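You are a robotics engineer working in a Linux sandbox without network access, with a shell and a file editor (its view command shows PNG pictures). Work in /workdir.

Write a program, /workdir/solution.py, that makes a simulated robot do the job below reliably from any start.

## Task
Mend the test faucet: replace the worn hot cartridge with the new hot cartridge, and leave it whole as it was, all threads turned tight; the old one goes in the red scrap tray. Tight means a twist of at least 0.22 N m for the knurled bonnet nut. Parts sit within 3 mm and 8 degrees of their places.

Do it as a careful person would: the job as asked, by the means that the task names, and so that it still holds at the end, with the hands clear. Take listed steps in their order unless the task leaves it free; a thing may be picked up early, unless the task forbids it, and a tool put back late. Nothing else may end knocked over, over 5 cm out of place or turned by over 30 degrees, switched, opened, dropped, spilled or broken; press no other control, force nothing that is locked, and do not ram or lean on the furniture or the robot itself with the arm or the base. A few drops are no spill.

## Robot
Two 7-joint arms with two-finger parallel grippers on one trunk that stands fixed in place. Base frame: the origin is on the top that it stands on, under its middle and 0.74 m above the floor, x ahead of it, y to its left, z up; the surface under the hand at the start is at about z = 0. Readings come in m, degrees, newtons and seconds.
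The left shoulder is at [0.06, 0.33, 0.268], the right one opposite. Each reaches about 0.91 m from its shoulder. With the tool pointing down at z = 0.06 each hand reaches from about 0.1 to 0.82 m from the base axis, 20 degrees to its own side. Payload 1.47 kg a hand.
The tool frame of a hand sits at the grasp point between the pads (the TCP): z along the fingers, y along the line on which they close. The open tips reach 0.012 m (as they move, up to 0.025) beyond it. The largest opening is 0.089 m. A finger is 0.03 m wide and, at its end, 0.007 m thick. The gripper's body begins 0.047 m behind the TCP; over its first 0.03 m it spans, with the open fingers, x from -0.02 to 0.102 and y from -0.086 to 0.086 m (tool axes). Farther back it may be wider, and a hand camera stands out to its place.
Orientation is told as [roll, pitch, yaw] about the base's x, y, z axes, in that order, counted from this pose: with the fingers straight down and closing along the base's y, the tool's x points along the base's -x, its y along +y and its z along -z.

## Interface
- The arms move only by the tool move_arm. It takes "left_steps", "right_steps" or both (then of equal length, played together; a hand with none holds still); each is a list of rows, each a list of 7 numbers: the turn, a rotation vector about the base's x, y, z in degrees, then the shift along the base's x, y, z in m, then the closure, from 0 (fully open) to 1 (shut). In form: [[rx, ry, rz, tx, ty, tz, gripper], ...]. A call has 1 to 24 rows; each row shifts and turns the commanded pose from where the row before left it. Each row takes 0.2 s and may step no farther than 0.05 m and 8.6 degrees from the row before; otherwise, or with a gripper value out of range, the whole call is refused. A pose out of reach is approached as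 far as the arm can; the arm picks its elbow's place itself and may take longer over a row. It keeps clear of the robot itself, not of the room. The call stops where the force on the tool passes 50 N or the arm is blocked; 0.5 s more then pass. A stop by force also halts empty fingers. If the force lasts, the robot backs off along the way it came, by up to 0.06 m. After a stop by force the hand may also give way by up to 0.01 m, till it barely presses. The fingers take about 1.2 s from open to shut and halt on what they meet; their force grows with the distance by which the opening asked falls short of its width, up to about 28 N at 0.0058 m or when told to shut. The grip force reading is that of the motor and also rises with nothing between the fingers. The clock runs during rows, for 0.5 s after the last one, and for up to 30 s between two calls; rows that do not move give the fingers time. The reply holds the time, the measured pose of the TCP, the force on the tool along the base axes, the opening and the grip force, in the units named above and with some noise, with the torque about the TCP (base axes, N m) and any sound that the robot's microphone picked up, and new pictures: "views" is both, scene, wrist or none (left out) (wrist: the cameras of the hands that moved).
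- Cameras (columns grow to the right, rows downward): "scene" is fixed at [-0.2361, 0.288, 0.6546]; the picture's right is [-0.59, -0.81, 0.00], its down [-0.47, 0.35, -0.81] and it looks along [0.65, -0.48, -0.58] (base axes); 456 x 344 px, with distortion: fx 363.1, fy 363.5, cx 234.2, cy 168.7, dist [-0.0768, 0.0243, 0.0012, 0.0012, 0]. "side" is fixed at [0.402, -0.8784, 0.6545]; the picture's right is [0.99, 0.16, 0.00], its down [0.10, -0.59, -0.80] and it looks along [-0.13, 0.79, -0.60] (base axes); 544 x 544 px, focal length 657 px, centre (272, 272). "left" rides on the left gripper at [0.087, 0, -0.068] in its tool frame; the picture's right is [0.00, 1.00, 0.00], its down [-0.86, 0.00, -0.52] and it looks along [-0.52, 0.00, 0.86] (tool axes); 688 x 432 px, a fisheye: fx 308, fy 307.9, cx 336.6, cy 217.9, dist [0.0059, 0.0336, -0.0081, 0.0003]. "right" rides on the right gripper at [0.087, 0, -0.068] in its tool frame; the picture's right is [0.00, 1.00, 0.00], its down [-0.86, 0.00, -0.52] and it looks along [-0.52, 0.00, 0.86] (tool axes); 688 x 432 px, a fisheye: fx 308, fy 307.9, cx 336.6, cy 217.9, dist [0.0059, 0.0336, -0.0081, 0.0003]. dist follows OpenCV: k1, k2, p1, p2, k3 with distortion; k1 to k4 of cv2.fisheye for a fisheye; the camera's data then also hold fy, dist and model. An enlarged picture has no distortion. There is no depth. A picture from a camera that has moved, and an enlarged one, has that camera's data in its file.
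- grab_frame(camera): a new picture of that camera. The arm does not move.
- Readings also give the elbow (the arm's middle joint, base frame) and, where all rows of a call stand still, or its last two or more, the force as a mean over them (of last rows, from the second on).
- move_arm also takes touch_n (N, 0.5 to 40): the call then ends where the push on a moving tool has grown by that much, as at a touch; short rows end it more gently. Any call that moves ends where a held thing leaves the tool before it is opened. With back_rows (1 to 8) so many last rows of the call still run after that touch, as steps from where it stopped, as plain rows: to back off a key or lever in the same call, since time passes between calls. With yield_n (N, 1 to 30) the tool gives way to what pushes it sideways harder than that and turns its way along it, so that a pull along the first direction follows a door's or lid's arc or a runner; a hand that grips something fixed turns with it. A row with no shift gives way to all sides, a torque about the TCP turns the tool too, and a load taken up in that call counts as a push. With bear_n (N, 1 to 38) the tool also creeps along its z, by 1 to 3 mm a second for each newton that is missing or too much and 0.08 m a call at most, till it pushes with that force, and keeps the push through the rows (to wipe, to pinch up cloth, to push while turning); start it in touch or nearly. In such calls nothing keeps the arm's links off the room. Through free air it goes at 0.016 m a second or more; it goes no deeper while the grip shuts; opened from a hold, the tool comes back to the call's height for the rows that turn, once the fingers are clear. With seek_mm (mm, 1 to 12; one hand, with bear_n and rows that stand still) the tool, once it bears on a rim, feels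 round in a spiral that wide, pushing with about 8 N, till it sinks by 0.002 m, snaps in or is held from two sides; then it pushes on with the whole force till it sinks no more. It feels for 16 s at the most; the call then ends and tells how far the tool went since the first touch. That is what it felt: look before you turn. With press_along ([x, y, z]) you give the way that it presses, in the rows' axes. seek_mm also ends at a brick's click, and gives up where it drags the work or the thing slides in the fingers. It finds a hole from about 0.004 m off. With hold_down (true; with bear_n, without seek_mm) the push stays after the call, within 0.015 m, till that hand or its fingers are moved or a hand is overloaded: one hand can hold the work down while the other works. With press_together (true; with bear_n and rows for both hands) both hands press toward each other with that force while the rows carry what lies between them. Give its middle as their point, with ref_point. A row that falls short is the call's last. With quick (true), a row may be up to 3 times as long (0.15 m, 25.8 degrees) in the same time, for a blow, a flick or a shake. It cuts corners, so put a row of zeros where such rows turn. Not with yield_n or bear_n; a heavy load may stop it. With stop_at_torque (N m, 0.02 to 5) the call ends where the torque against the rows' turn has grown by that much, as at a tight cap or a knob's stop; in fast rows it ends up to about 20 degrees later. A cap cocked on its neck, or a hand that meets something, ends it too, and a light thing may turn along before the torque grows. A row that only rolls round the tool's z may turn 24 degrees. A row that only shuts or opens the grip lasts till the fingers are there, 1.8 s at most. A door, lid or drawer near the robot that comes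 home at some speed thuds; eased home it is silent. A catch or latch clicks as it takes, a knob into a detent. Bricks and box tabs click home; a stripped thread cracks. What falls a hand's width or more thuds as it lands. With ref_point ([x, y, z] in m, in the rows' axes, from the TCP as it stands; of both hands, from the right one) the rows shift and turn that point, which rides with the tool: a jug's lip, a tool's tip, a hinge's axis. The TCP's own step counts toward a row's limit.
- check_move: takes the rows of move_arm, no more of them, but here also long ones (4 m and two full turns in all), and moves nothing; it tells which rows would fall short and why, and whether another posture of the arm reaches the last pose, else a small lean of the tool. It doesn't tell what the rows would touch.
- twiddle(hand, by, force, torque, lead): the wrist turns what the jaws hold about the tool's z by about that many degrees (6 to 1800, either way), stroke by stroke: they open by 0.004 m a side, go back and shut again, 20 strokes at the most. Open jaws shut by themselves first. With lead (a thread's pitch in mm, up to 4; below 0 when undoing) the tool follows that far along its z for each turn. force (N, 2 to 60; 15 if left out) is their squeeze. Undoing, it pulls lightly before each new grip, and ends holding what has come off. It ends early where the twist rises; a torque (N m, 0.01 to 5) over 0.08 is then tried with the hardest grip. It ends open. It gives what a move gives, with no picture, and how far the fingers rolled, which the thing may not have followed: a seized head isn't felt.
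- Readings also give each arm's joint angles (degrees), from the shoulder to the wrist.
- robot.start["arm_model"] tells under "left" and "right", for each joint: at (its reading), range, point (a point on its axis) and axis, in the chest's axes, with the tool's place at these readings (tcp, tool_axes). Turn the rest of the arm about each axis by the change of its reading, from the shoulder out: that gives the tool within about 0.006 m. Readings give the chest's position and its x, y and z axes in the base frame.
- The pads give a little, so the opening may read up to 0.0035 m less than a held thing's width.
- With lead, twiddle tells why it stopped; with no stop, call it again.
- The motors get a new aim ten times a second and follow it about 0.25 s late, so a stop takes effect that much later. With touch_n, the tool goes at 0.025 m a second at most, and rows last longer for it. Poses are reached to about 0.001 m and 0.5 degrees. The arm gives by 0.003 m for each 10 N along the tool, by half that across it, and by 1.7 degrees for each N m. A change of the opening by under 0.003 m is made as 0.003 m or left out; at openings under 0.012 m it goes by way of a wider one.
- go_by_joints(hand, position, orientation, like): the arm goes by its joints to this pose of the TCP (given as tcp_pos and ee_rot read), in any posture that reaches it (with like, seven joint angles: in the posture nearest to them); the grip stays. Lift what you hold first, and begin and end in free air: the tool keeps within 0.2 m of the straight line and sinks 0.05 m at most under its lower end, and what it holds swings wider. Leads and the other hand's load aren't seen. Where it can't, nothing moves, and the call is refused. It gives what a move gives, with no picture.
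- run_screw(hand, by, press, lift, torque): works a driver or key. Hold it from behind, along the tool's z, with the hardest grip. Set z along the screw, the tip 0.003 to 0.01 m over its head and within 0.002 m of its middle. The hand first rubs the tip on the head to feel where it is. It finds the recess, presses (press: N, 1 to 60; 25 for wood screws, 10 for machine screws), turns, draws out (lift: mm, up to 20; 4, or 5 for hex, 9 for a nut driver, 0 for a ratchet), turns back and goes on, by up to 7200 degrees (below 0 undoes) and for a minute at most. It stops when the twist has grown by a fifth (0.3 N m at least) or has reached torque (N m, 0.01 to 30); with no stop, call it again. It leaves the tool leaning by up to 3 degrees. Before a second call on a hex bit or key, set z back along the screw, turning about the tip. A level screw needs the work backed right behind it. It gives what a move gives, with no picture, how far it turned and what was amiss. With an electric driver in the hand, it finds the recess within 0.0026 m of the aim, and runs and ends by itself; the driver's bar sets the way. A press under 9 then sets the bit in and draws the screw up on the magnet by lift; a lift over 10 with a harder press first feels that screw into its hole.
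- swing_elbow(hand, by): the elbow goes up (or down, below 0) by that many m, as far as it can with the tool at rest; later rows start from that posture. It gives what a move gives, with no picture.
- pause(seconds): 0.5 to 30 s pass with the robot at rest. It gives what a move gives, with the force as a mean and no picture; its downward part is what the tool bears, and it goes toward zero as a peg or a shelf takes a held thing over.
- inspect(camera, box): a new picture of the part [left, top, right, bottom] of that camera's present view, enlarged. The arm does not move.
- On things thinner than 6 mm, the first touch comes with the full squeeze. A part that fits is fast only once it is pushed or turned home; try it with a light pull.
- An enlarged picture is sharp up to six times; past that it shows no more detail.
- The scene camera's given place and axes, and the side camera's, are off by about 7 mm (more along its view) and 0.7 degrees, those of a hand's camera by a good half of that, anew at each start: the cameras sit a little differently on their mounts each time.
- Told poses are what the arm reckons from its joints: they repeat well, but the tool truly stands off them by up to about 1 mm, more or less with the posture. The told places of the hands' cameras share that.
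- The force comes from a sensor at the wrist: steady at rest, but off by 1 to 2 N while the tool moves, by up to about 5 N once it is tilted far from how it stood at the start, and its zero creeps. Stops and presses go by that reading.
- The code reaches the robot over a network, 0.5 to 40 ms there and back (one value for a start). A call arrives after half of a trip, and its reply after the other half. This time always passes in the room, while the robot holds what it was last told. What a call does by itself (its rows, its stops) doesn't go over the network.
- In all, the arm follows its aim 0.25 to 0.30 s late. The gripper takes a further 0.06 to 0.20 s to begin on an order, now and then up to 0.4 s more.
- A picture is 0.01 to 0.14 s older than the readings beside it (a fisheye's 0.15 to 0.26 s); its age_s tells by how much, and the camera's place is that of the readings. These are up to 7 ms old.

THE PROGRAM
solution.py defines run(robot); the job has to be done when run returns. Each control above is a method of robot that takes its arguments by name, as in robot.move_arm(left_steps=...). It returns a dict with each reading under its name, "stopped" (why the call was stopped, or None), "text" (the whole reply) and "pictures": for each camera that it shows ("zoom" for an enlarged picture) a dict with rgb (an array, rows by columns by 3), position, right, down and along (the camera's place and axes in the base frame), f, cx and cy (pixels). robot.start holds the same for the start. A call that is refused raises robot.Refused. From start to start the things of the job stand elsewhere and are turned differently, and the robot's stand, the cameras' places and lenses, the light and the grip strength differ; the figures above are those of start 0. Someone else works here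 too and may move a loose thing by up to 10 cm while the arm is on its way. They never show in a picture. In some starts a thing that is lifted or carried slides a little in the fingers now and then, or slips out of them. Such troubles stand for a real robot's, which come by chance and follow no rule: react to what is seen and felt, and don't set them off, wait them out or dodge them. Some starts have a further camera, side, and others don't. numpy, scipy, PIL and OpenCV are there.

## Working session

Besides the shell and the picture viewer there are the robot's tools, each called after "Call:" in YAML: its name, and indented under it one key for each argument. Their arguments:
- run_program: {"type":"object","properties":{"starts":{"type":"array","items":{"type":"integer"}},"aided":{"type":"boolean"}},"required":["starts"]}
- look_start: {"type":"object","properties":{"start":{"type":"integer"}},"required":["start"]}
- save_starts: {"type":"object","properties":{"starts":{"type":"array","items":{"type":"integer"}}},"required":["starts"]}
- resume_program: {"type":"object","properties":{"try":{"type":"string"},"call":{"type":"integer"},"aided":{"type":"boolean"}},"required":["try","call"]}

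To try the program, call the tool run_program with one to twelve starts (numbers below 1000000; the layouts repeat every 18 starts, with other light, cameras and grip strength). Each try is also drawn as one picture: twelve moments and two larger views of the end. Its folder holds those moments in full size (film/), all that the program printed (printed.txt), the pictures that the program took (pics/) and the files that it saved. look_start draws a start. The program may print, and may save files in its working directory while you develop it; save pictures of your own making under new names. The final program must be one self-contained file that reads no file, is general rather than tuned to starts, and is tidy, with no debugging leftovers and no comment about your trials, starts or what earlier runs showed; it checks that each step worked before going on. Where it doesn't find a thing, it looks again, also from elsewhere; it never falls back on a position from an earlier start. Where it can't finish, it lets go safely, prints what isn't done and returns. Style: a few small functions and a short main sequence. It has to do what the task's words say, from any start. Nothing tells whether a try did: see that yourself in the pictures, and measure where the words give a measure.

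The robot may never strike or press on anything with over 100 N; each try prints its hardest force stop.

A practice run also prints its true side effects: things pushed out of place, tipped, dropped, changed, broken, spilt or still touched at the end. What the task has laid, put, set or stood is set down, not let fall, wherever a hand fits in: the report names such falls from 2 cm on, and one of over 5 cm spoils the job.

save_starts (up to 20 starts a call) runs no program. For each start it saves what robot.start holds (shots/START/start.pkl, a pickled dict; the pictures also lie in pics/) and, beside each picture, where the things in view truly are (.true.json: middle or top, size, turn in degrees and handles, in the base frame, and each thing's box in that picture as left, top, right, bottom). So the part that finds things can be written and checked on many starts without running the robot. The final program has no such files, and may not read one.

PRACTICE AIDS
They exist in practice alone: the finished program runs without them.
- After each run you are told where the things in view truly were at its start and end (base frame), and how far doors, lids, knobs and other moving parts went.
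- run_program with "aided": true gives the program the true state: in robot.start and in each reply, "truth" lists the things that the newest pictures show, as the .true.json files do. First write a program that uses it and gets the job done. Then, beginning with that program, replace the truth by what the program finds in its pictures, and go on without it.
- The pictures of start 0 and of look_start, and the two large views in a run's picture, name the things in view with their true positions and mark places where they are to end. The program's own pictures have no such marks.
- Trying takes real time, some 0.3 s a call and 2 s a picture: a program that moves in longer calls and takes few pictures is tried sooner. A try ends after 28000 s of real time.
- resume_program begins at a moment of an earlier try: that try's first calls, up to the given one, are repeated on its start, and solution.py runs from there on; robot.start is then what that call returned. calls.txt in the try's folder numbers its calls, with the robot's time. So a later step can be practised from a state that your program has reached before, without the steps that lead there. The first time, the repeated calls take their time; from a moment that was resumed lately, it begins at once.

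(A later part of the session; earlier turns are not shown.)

View /tmp/end038.png

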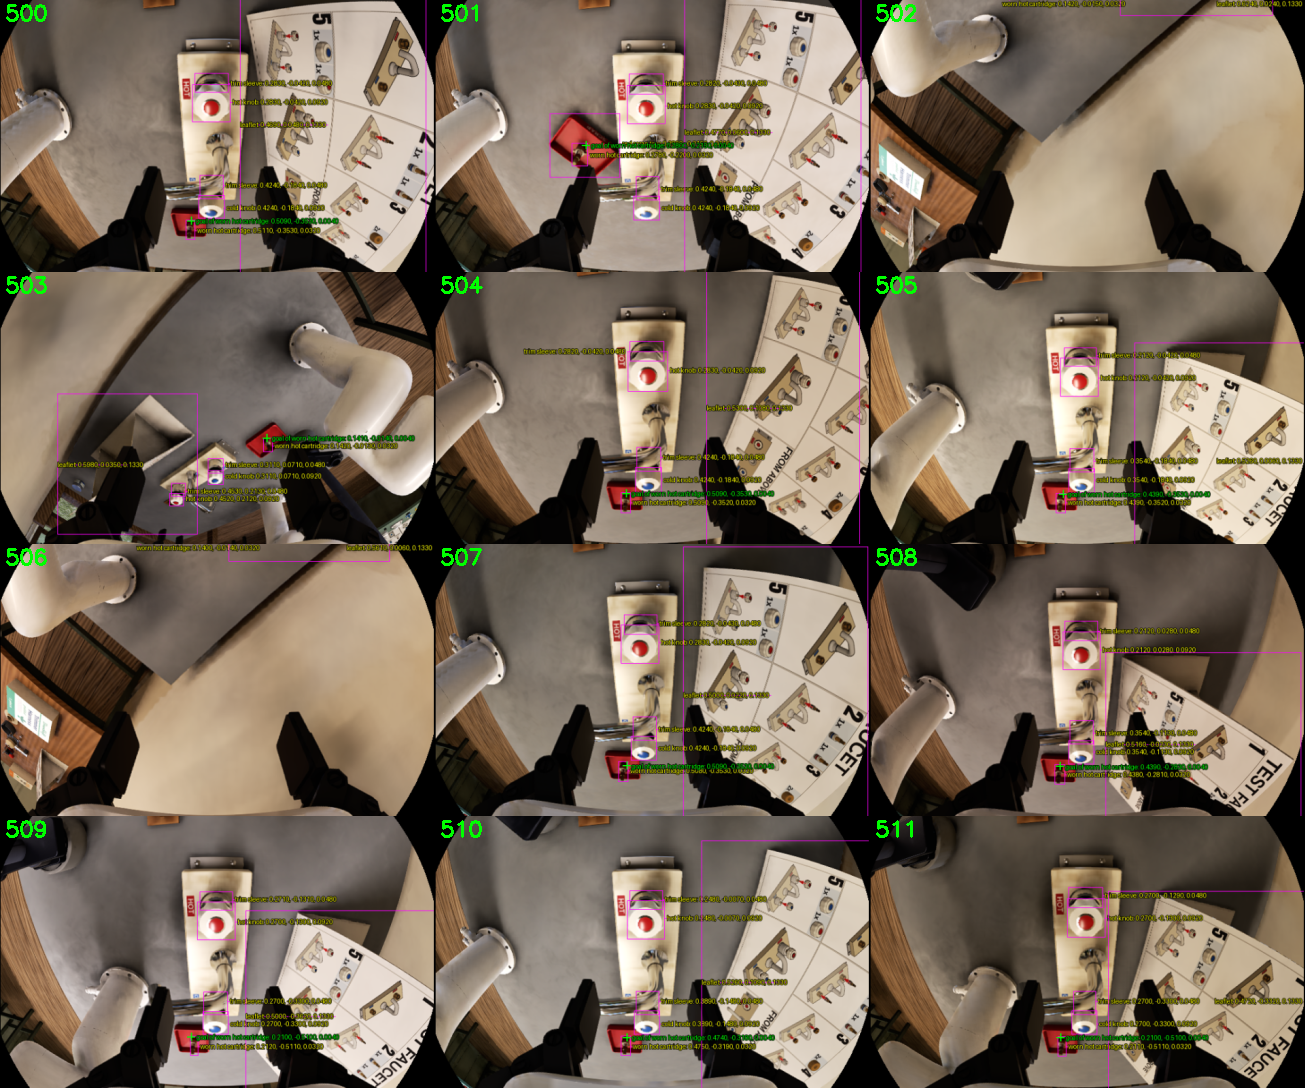

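Call:
run_program:
  starts: [512,513,514,515,516,517,7001,7002,7003,7004,7005,7006]

```text
start 512: the program ran to its end; ended at 651 s after 438 calls; force stops 0; side effects: none; picture: runs/039_start512/film.png
truly, at the start (base frame, m): hot cartridge middle [0.096, -0.204, 0.028], turned 9.0 degrees; trim sleeve middle [0.177, -0.007, 0.048], turned -45.0 degrees; trim sleeve middle [0.318, -0.148, 0.048], turned -45.0 degrees; hot knob middle [0.177, -0.007, 0.092], turned -45.0 degrees; cold knob middle [0.318, -0.148, 0.092], turned -45.0 degrees; red scrap tray top [0.403, -0.318, 0.004], turned -45.0 degrees; leaflet middle [0.493, 0.03, 0.133], turned -41.0 degrees; red scrap tray middle [0.403, -0.318, 0.011], turned -45.0 degrees
truly, at the end (base frame, m): hot cartridge middle [0.176, -0.007, 0.062], turned -46.0 degrees; trim sleeve middle [0.177, -0.007, 0.048], turned -46.0 degrees; trim sleeve middle [0.318, -0.148, 0.048], turned -45.0 degrees; hot knob middle [0.177, -0.007, 0.092], turned -45.0 degrees; cold knob middle [0.318, -0.148, 0.092], turned -45.0 degrees; worn hot cartridge middle [0.402, -0.318, 0.032], turned -60.0 degrees; red scrap tray top [0.403, -0.318, 0.004], turned -45.0 degrees; leaflet middle [0.493, 0.03, 0.133], turned -41.0 degrees
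With the bonnet nut: stopped in row 22 (right hand): the held thing left the tool; the commanded pose is now the measured one.
The bonnet nut is tight, at 0.45 N m.
The faucet is mended.

start 513: the program ran to its end; ended at 438 s after 314 calls; force stops 0; side effects: none; picture: runs/039_start513/film.png
truly, at the start (base frame, m): hot cartridge middle [0.439, 0.314, 0.028], turned -169.0 degrees; trim sleeve middle [0.453, 0.212, 0.048], turned -135.0 degrees; trim sleeve middle [0.311, 0.071, 0.048], turned -135.0 degrees; hot knob middle [0.453, 0.212, 0.092], turned -135.0 degrees; cold knob middle [0.311, 0.071, 0.092], turned -135.0 degrees; red scrap tray top [0.141, -0.014, 0.004], turned -135.0 degrees; leaflet middle [0.613, -0.02, 0.133], turned -140.0 degrees
truly, at the end (base frame, m): hot cartridge middle [0.452, 0.212, 0.062], turned -135.0 degrees; trim sleeve middle [0.453, 0.212, 0.048], turned -135.0 degrees; trim sleeve middle [0.311, 0.071, 0.048], turned -135.0 degrees; hot knob middle [0.453, 0.212, 0.092], turned -135.0 degrees; cold knob middle [0.311, 0.071, 0.092], turned -135.0 degrees; worn hot cartridge middle [0.141, -0.014, 0.032], turned -149.0 degrees; red scrap tray top [0.141, -0.014, 0.004], turned -135.0 degrees; leaflet middle [0.613, -0.02, 0.133], turned -140.0 degrees
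The bonnet nut is tight, at 0.46 N m.
The faucet is mended.

start 514: the program ran to its end; ended at 525 s after 355 calls; force stops 0; side effects: none; picture: runs/039_start514/film.png
truly, at the start (base frame, m): hot cartridge middle [0.156, -0.254, 0.028], turned -19.0 degrees; trim sleeve middle [0.247, -0.007, 0.048], turned -45.0 degrees; trim sleeve middle [0.389, -0.148, 0.048], turned -45.0 degrees; hot knob middle [0.247, -0.007, 0.092], turned -45.0 degrees; cold knob middle [0.389, -0.148, 0.092], turned -45.0 degrees; red scrap tray top [0.474, -0.318, 0.004], turned -45.0 degrees; leaflet middle [0.493, 0.06, 0.133], turned -36.0 degrees
truly, at the end (base frame, m): hot cartridge middle [0.247, -0.006, 0.062], turned 136.0 degrees; trim sleeve middle [0.247, -0.007, 0.048], turned -45.0 degrees; trim sleeve middle [0.389, -0.148, 0.048], turned -45.0 degrees; hot knob middle [0.247, -0.007, 0.092], turned -45.0 degrees; cold knob middle [0.389, -0.148, 0.092], turned -45.0 degrees; worn hot cartridge middle [0.474, -0.318, 0.032], turned -90.0 degrees; red scrap tray top [0.474, -0.318, 0.004], turned -45.0 degrees; leaflet middle [0.493, 0.06, 0.133], turned -36.0 degrees
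The bonnet nut is tight, at 0.50 N m.
The faucet is mended.

start 515: the program ran to its end; ended at 474 s after 325 calls; force stops 0; side effects: none; picture: runs/039_start515/film.png
truly, at the start (base frame, m): hot cartridge middle [0.503, 0.462, 0.028], turned 55.0 degrees; trim sleeve middle [0.453, 0.212, 0.048], turned -135.0 degrees; trim sleeve middle [0.311, 0.071, 0.048], turned -135.0 degrees; hot knob middle [0.453, 0.212, 0.092], turned -135.0 degrees; cold knob middle [0.311, 0.071, 0.092], turned -135.0 degrees; red scrap tray top [0.141, -0.014, 0.004], turned -135.0 degrees; leaflet middle [0.573, -0.053, 0.133], turned -132.0 degrees; red scrap tray middle [0.141, -0.014, 0.011], turned -135.0 degrees
truly, at the end (base frame, m): hot cartridge middle [0.453, 0.212, 0.062], turned 45.0 degrees; trim sleeve middle [0.452, 0.212, 0.048], turned -135.0 degrees; trim sleeve middle [0.311, 0.071, 0.048], turned -135.0 degrees; hot knob middle [0.453, 0.212, 0.092], turned -135.0 degrees; cold knob middle [0.311, 0.071, 0.092], turned -135.0 degrees; worn hot cartridge middle [0.14, -0.013, 0.032], turned -150.0 degrees; red scrap tray top [0.141, -0.014, 0.004], turned -135.0 degrees; leaflet middle [0.573, -0.053, 0.133], turned -132.0 degrees
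The bonnet nut is tight, at 0.56 N m.
The faucet is mended.

start 516: the program ran to its end; ended at 608 s after 443 calls; force stops 0; side effects: none; picture: runs/039_start516/film.png
truly, at the start (base frame, m): hot cartridge middle [0.271, -0.248, 0.028], turned 152.0 degrees; trim sleeve middle [0.212, -0.042, 0.048], turned -45.0 degrees; trim sleeve middle [0.354, -0.184, 0.048], turned -45.0 degrees; hot knob middle [0.212, -0.042, 0.092], turned -45.0 degrees; cold knob middle [0.354, -0.184, 0.092], turned -45.0 degrees; red scrap tray top [0.439, -0.353, 0.004], turned -45.0 degrees; leaflet middle [0.54, -0.024, 0.133], turned -48.0 degrees; red scrap tray middle [0.439, -0.353, 0.011], turned -45.0 degrees
truly, at the end (base frame, m): hot cartridge middle [0.211, -0.043, 0.062], turned -45.0 degrees; trim sleeve middle [0.211, -0.043, 0.048], turned -45.0 degrees; trim sleeve middle [0.354, -0.184, 0.048], turned -45.0 degrees; hot knob middle [0.212, -0.042, 0.092], turned -45.0 degrees; cold knob middle [0.354, -0.184, 0.092], turned -45.0 degrees; worn hot cartridge middle [0.439, -0.352, 0.032], turned -90.0 degrees; red scrap tray top [0.439, -0.353, 0.004], turned -45.0 degrees; leaflet middle [0.54, -0.024, 0.133], turned -48.0 degrees
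The bonnet nut is tight, at 0.44 N m.
The faucet is mended.

start 517: the program ran to its end; ended at 760 s after 494 calls; force stops 1, the hardest at 50 N; side effects: none; picture: runs/039_start517/film.png
truly, at the start (base frame, m): hot cartridge middle [0.177, -0.101, 0.028], turned 37.0 degrees; trim sleeve middle [0.283, -0.042, 0.048], turned -45.0 degrees; trim sleeve middle [0.424, -0.184, 0.048], turned -45.0 degrees; hot knob middle [0.283, -0.042, 0.092], turned -45.0 degrees; cold knob middle [0.424, -0.184, 0.092], turned -45.0 degrees; red scrap tray top [0.509, -0.353, 0.004], turned -45.0 degrees; leaflet middle [0.583, -0.051, 0.133], turned -55.0 degrees
truly, at the end (base frame, m): hot cartridge middle [0.283, -0.043, 0.062], turned 135.0 degrees; trim sleeve middle [0.264, 0.107, 0.018], turned -60.0 degrees; trim sleeve middle [0.424, -0.184, 0.048], turned -45.0 degrees; knurled bonnet nut middle [0.212, -0.082, 0.009], turned 13.0 degrees; hot knob middle [0.184, 0.058, 0.016], turned -60.0 degrees; cold knob middle [0.424, -0.184, 0.092], turned -45.0 degrees; red scrap tray top [0.509, -0.353, 0.004], turned -45.0 degrees; red scrap tray middle [0.509, -0.353, 0.011], turned -45.0 degrees; leaflet middle [0.583, -0.051, 0.133], turned -55.0 degrees; faucet grease tin middle [0.184, 0.495, 0.02], turned -45.0 degrees
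With the bonnet nut: stopped in row 15 (right hand): the held thing left the tool; the commanded pose is now the measured one.
With the bonnet nut: stopped in row 5 (right hand): the held thing left the tool; the commanded pose is now the measured one.
With the bonnet nut: it did not come down where it should.
With the bonnet nut: the arm has no clear way there.
With the bonnet nut: the arm has no clear way there.
With the bonnet nut: the arm has no clear way there.
With the bonnet nut: the arm has no clear way there.
With the bonnet nut: it did not come down where it should.
With the bonnet nut: the arm has no clear way there.
With the bonnet nut: the arm has no clear way there.
With the bonnet nut: the arm has no clear way there.
With the bonnet nut: the arm has no clear way there.
With the bonnet nut: the arm has no clear way there.
With the bonnet nut: the arm has no clear way there.
With the bonnet nut: the arm has no clear way there.
With the bonnet nut: the arm has no clear way there.
With the bonnet nut: the arm has no clear way there.
With the bonnet nut: the arm has no clear way there.
Stopped, as the bonnet nut would not go to its place. Not done: fit the bonnet nut, fit the trim sleeve, fit the knob.

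start 7001: the program ran to its end; ended at 487 s after 333 calls; force stops 0; side effects: none; picture: runs/039_start7001/film.png
truly, at the start (base frame, m): hot cartridge middle [0.567, 0.265, 0.028], turned -26.0 degrees; trim sleeve middle [0.453, 0.212, 0.048], turned -135.0 degrees; trim sleeve middle [0.311, 0.071, 0.048], turned -135.0 degrees; hot knob middle [0.453, 0.212, 0.092], turned -135.0 degrees; cold knob middle [0.311, 0.071, 0.092], turned -135.0 degrees; red scrap tray top [0.141, -0.014, 0.004], turned -135.0 degrees; leaflet middle [0.598, 0.035, 0.133], turned -139.0 degrees
truly, at the end (base frame, m): hot cartridge middle [0.452, 0.212, 0.062], turned 50.0 degrees; trim sleeve middle [0.452, 0.211, 0.048], turned -136.0 degrees; trim sleeve middle [0.311, 0.071, 0.048], turned -135.0 degrees; hot knob middle [0.453, 0.212, 0.092], turned -135.0 degrees; cold knob middle [0.311, 0.071, 0.092], turned -135.0 degrees; worn hot cartridge middle [0.143, -0.015, 0.032], turned -159.0 degrees; red scrap tray top [0.141, -0.014, 0.004], turned -135.0 degrees; leaflet middle [0.598, 0.035, 0.133], turned -139.0 degrees
With the bonnet nut: stopped in row 6 (left hand): the held thing left the tool; the commanded pose is now the measured one.
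The bonnet nut is tight, at 0.52 N m.
The faucet is mended.

start 7002: the program ran to its end; ended at 480 s after 331 calls; force stops 0; side effects: none; picture: runs/039_start7002/film.png
truly, at the start (base frame, m): hot cartridge middle [0.15, 0.081, 0.028], turned 33.0 degrees; trim sleeve middle [0.283, -0.042, 0.048], turned -45.0 degrees; trim sleeve middle [0.424, -0.184, 0.048], turned -45.0 degrees; hot knob middle [0.283, -0.042, 0.092], turned -45.0 degrees; cold knob middle [0.424, -0.184, 0.092], turned -45.0 degrees; red scrap tray top [0.509, -0.353, 0.004], turned -45.0 degrees; leaflet middle [0.53, 0.108, 0.133], turned -51.0 degrees; red scrap tray middle [0.509, -0.353, 0.011], turned -45.0 degrees
truly, at the end (base frame, m): hot cartridge middle [0.283, -0.043, 0.062], turned 135.0 degrees; trim sleeve middle [0.283, -0.043, 0.048], turned -45.0 degrees; trim sleeve middle [0.424, -0.184, 0.048], turned -45.0 degrees; hot knob middle [0.283, -0.042, 0.092], turned -47.0 degrees; cold knob middle [0.424, -0.184, 0.092], turned -45.0 degrees; worn hot cartridge middle [0.51, -0.353, 0.032], turned -76.0 degrees; red scrap tray top [0.509, -0.353, 0.004], turned -45.0 degrees; leaflet middle [0.53, 0.108, 0.133], turned -51.0 degrees; faucet grease tin middle [0.184, 0.495, 0.02], turned -45.0 degrees
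With the trim sleeve: stopped in row 2 (right hand): the held thing left the tool; the commanded pose is now the measured one.
The bonnet nut is tight, at 0.48 N m.
The faucet is mended.

start 7003: the program ran to its end; ended at 490 s after 322 calls; force stops 0; side effects: none; picture: runs/039_start7003/film.png
truly, at the start (base frame, m): hot cartridge middle [0.257, 0.077, 0.028], turned 86.0 degrees; trim sleeve middle [0.212, -0.042, 0.048], turned -45.0 degrees; trim sleeve middle [0.354, -0.184, 0.048], turned -45.0 degrees; hot knob middle [0.212, -0.042, 0.092], turned -45.0 degrees; cold knob middle [0.354, -0.184, 0.092], turned -45.0 degrees; red scrap tray top [0.439, -0.353, 0.004], turned -45.0 degrees; leaflet middle [0.526, 0.006, 0.133], turned -42.0 degrees; red scrap tray middle [0.439, -0.353, 0.011], turned -45.0 degrees
truly, at the end (base frame, m): hot cartridge middle [0.212, -0.043, 0.062], turned 136.0 degrees; trim sleeve middle [0.211, -0.043, 0.048], turned -45.0 degrees; trim sleeve middle [0.354, -0.184, 0.048], turned -45.0 degrees; hot knob middle [0.212, -0.042, 0.092], turned -45.0 degrees; cold knob middle [0.354, -0.184, 0.092], turned -45.0 degrees; worn hot cartridge middle [0.439, -0.353, 0.032], turned -90.0 degrees; red scrap tray top [0.439, -0.353, 0.004], turned -45.0 degrees; leaflet middle [0.526, 0.006, 0.133], turned -42.0 degrees
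The bonnet nut is tight, at 0.45 N m.
The faucet is mended.

start 7004: the program ran to its end; ended at 650 s after 464 calls; force stops 0; side effects: none; picture: runs/039_start7004/film.png
truly, at the start (base frame, m): hot cartridge middle [0.564, 0.25, 0.028], turned 35.0 degrees; trim sleeve middle [0.453, 0.212, 0.048], turned -135.0 degrees; trim sleeve middle [0.311, 0.071, 0.048], turned -135.0 degrees; hot knob middle [0.453, 0.212, 0.092], turned -135.0 degrees; cold knob middle [0.311, 0.071, 0.092], turned -135.0 degrees; red scrap tray top [0.141, -0.014, 0.004], turned -135.0 degrees; leaflet middle [0.561, 0.006, 0.133], turned -131.0 degrees; red scrap tray middle [0.141, -0.014, 0.011], turned -135.0 degrees
truly, at the end (base frame, m): hot cartridge middle [0.452, 0.212, 0.062], turned 45.0 degrees; trim sleeve middle [0.452, 0.212, 0.048], turned -135.0 degrees; trim sleeve middle [0.311, 0.071, 0.048], turned -135.0 degrees; knurled bonnet nut middle [0.453, 0.212, 0.051], turned 166.0 degrees; hot knob middle [0.453, 0.212, 0.092], turned -135.0 degrees; cold knob middle [0.311, 0.071, 0.092], turned -135.0 degrees; worn hot cartridge middle [0.142, -0.014, 0.032], turned -141.0 degrees; red scrap tray top [0.141, -0.014, 0.004], turned -135.0 degrees; leaflet middle [0.561, 0.006, 0.133], turned -131.0 degrees
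With the bonnet nut: stopped in row 9 (left hand): the held thing left the tool; the commanded pose is now the measured one.
With the bonnet nut: stopped in row 7 (left hand): the held thing left the tool; the commanded pose is now the measured one.
With the bonnet nut: the fingers met something on their way down.
With the bonnet nut: the fingers met something on their way down.
The bonnet nut is tight, at 0.40 N m.
The faucet is mended.

start 7005: the program ran to its end; ended at 466 s after 322 calls; force stops 0; side effects: none; picture: runs/039_start7005/film.png
truly, at the start (base frame, m): hot cartridge middle [0.244, 0.082, 0.028], turned 55.0 degrees; trim sleeve middle [0.283, -0.042, 0.048], turned -45.0 degrees; trim sleeve middle [0.424, -0.184, 0.048], turned -45.0 degrees; hot knob middle [0.283, -0.042, 0.092], turned -45.0 degrees; cold knob middle [0.424, -0.184, 0.092], turned -45.0 degrees; red scrap tray top [0.509, -0.353, 0.004], turned -45.0 degrees; leaflet middle [0.5, 0.022, 0.133], turned -44.0 degrees; red scrap tray middle [0.509, -0.353, 0.011], turned -45.0 degrees
truly, at the end (base frame, m): hot cartridge middle [0.283, -0.043, 0.062], turned 136.0 degrees; trim sleeve middle [0.282, -0.042, 0.048], turned -45.0 degrees; trim sleeve middle [0.424, -0.184, 0.048], turned -45.0 degrees; hot knob middle [0.283, -0.042, 0.092], turned -45.0 degrees; cold knob middle [0.424, -0.184, 0.092], turned -45.0 degrees; worn hot cartridge middle [0.508, -0.352, 0.032], turned -60.0 degrees; red scrap tray top [0.509, -0.353, 0.004], turned -45.0 degrees; leaflet middle [0.5, 0.022, 0.133], turned -44.0 degrees; faucet grease tin middle [0.184, 0.495, 0.02], turned -45.0 degrees
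The bonnet nut is tight, at 0.43 N m.
The faucet is mended.

start 7006: the program ran to its end; ended at 583 s after 500 calls; force stops 0; side effects: none; picture: runs/039_start7006/film.png
truly, at the start (base frame, m): hot cartridge middle [0.158, -0.249, 0.028], turned -60.0 degrees; trim sleeve middle [0.212, 0.028, 0.048], turned -45.0 degrees; trim sleeve middle [0.354, -0.113, 0.048], turned -45.0 degrees; hot knob middle [0.212, 0.028, 0.092], turned -45.0 degrees; cold knob middle [0.354, -0.113, 0.092], turned -45.0 degrees; red scrap tray top [0.439, -0.283, 0.004], turned -45.0 degrees; leaflet middle [0.516, -0.023, 0.133], turned -43.0 degrees
truly, at the end (base frame, m): hot cartridge middle [0.212, 0.028, 0.062], turned -45.0 degrees; trim sleeve middle [0.211, 0.028, 0.048], turned -45.0 degrees; trim sleeve middle [0.354, -0.113, 0.048], turned -45.0 degrees; hot knob middle [0.212, 0.028, 0.092], turned -43.0 degrees; cold knob middle [0.354, -0.113, 0.092], turned -45.0 degrees; worn hot cartridge middle [0.438, -0.283, 0.032], turned -60.0 degrees; red scrap tray top [0.439, -0.283, 0.004], turned -45.0 degrees; leaflet middle [0.516, -0.023, 0.133], turned -43.0 degrees
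With the bonnet nut: the fingers did not close on it.
The bonnet nut is tight, at 0.42 N m.
The faucet is mended.
```

```bash
cd /workdir; md5sum solution.py dev/final_038.py; ls runs/039_start517 | head -30; cat runs/039_start517/printed.txt | head -80
```

```text
32c76f3324c7cd11cfbe479792993044  solution.py
32c76f3324c7cd11cfbe479792993044  dev/final_038.py
calls.txt
film
film.png
pics
printed.txt
solution.py
With the bonnet nut: stopped in row 15 (right hand): the held thing left the tool; the commanded pose is now the measured one.
With the bonnet nut: stopped in row 5 (right hand): the held thing left the tool; the commanded pose is now the measured one.
With the bonnet nut: it did not come down where it should.
With the bonnet nut: the arm has no clear way there.
With the bonnet nut: the arm has no clear way there.
With the bonnet nut: the arm has no clear way there.
With the bonnet nut: the arm has no clear way there.
With the bonnet nut: it did not come down where it should.
With the bonnet nut: the arm has no clear way there.
With the bonnet nut: the arm has no clear way there.
With the bonnet nut: the arm has no clear way there.
With the bonnet nut: the arm has no clear way there.
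With the bonnet nut: the arm has no clear way there.
With the bonnet nut: the arm has no clear way there.
With the bonnet nut: the arm has no clear way there.
With the bonnet nut: the arm has no clear way there.
With the bonnet nut: the arm has no clear way there.
With the bonnet nut: the arm has no clear way there.
Stopped, as the bonnet nut would not go to its place. Not done: fit the bonnet nut, fit the trim sleeve, fit the knob.
```

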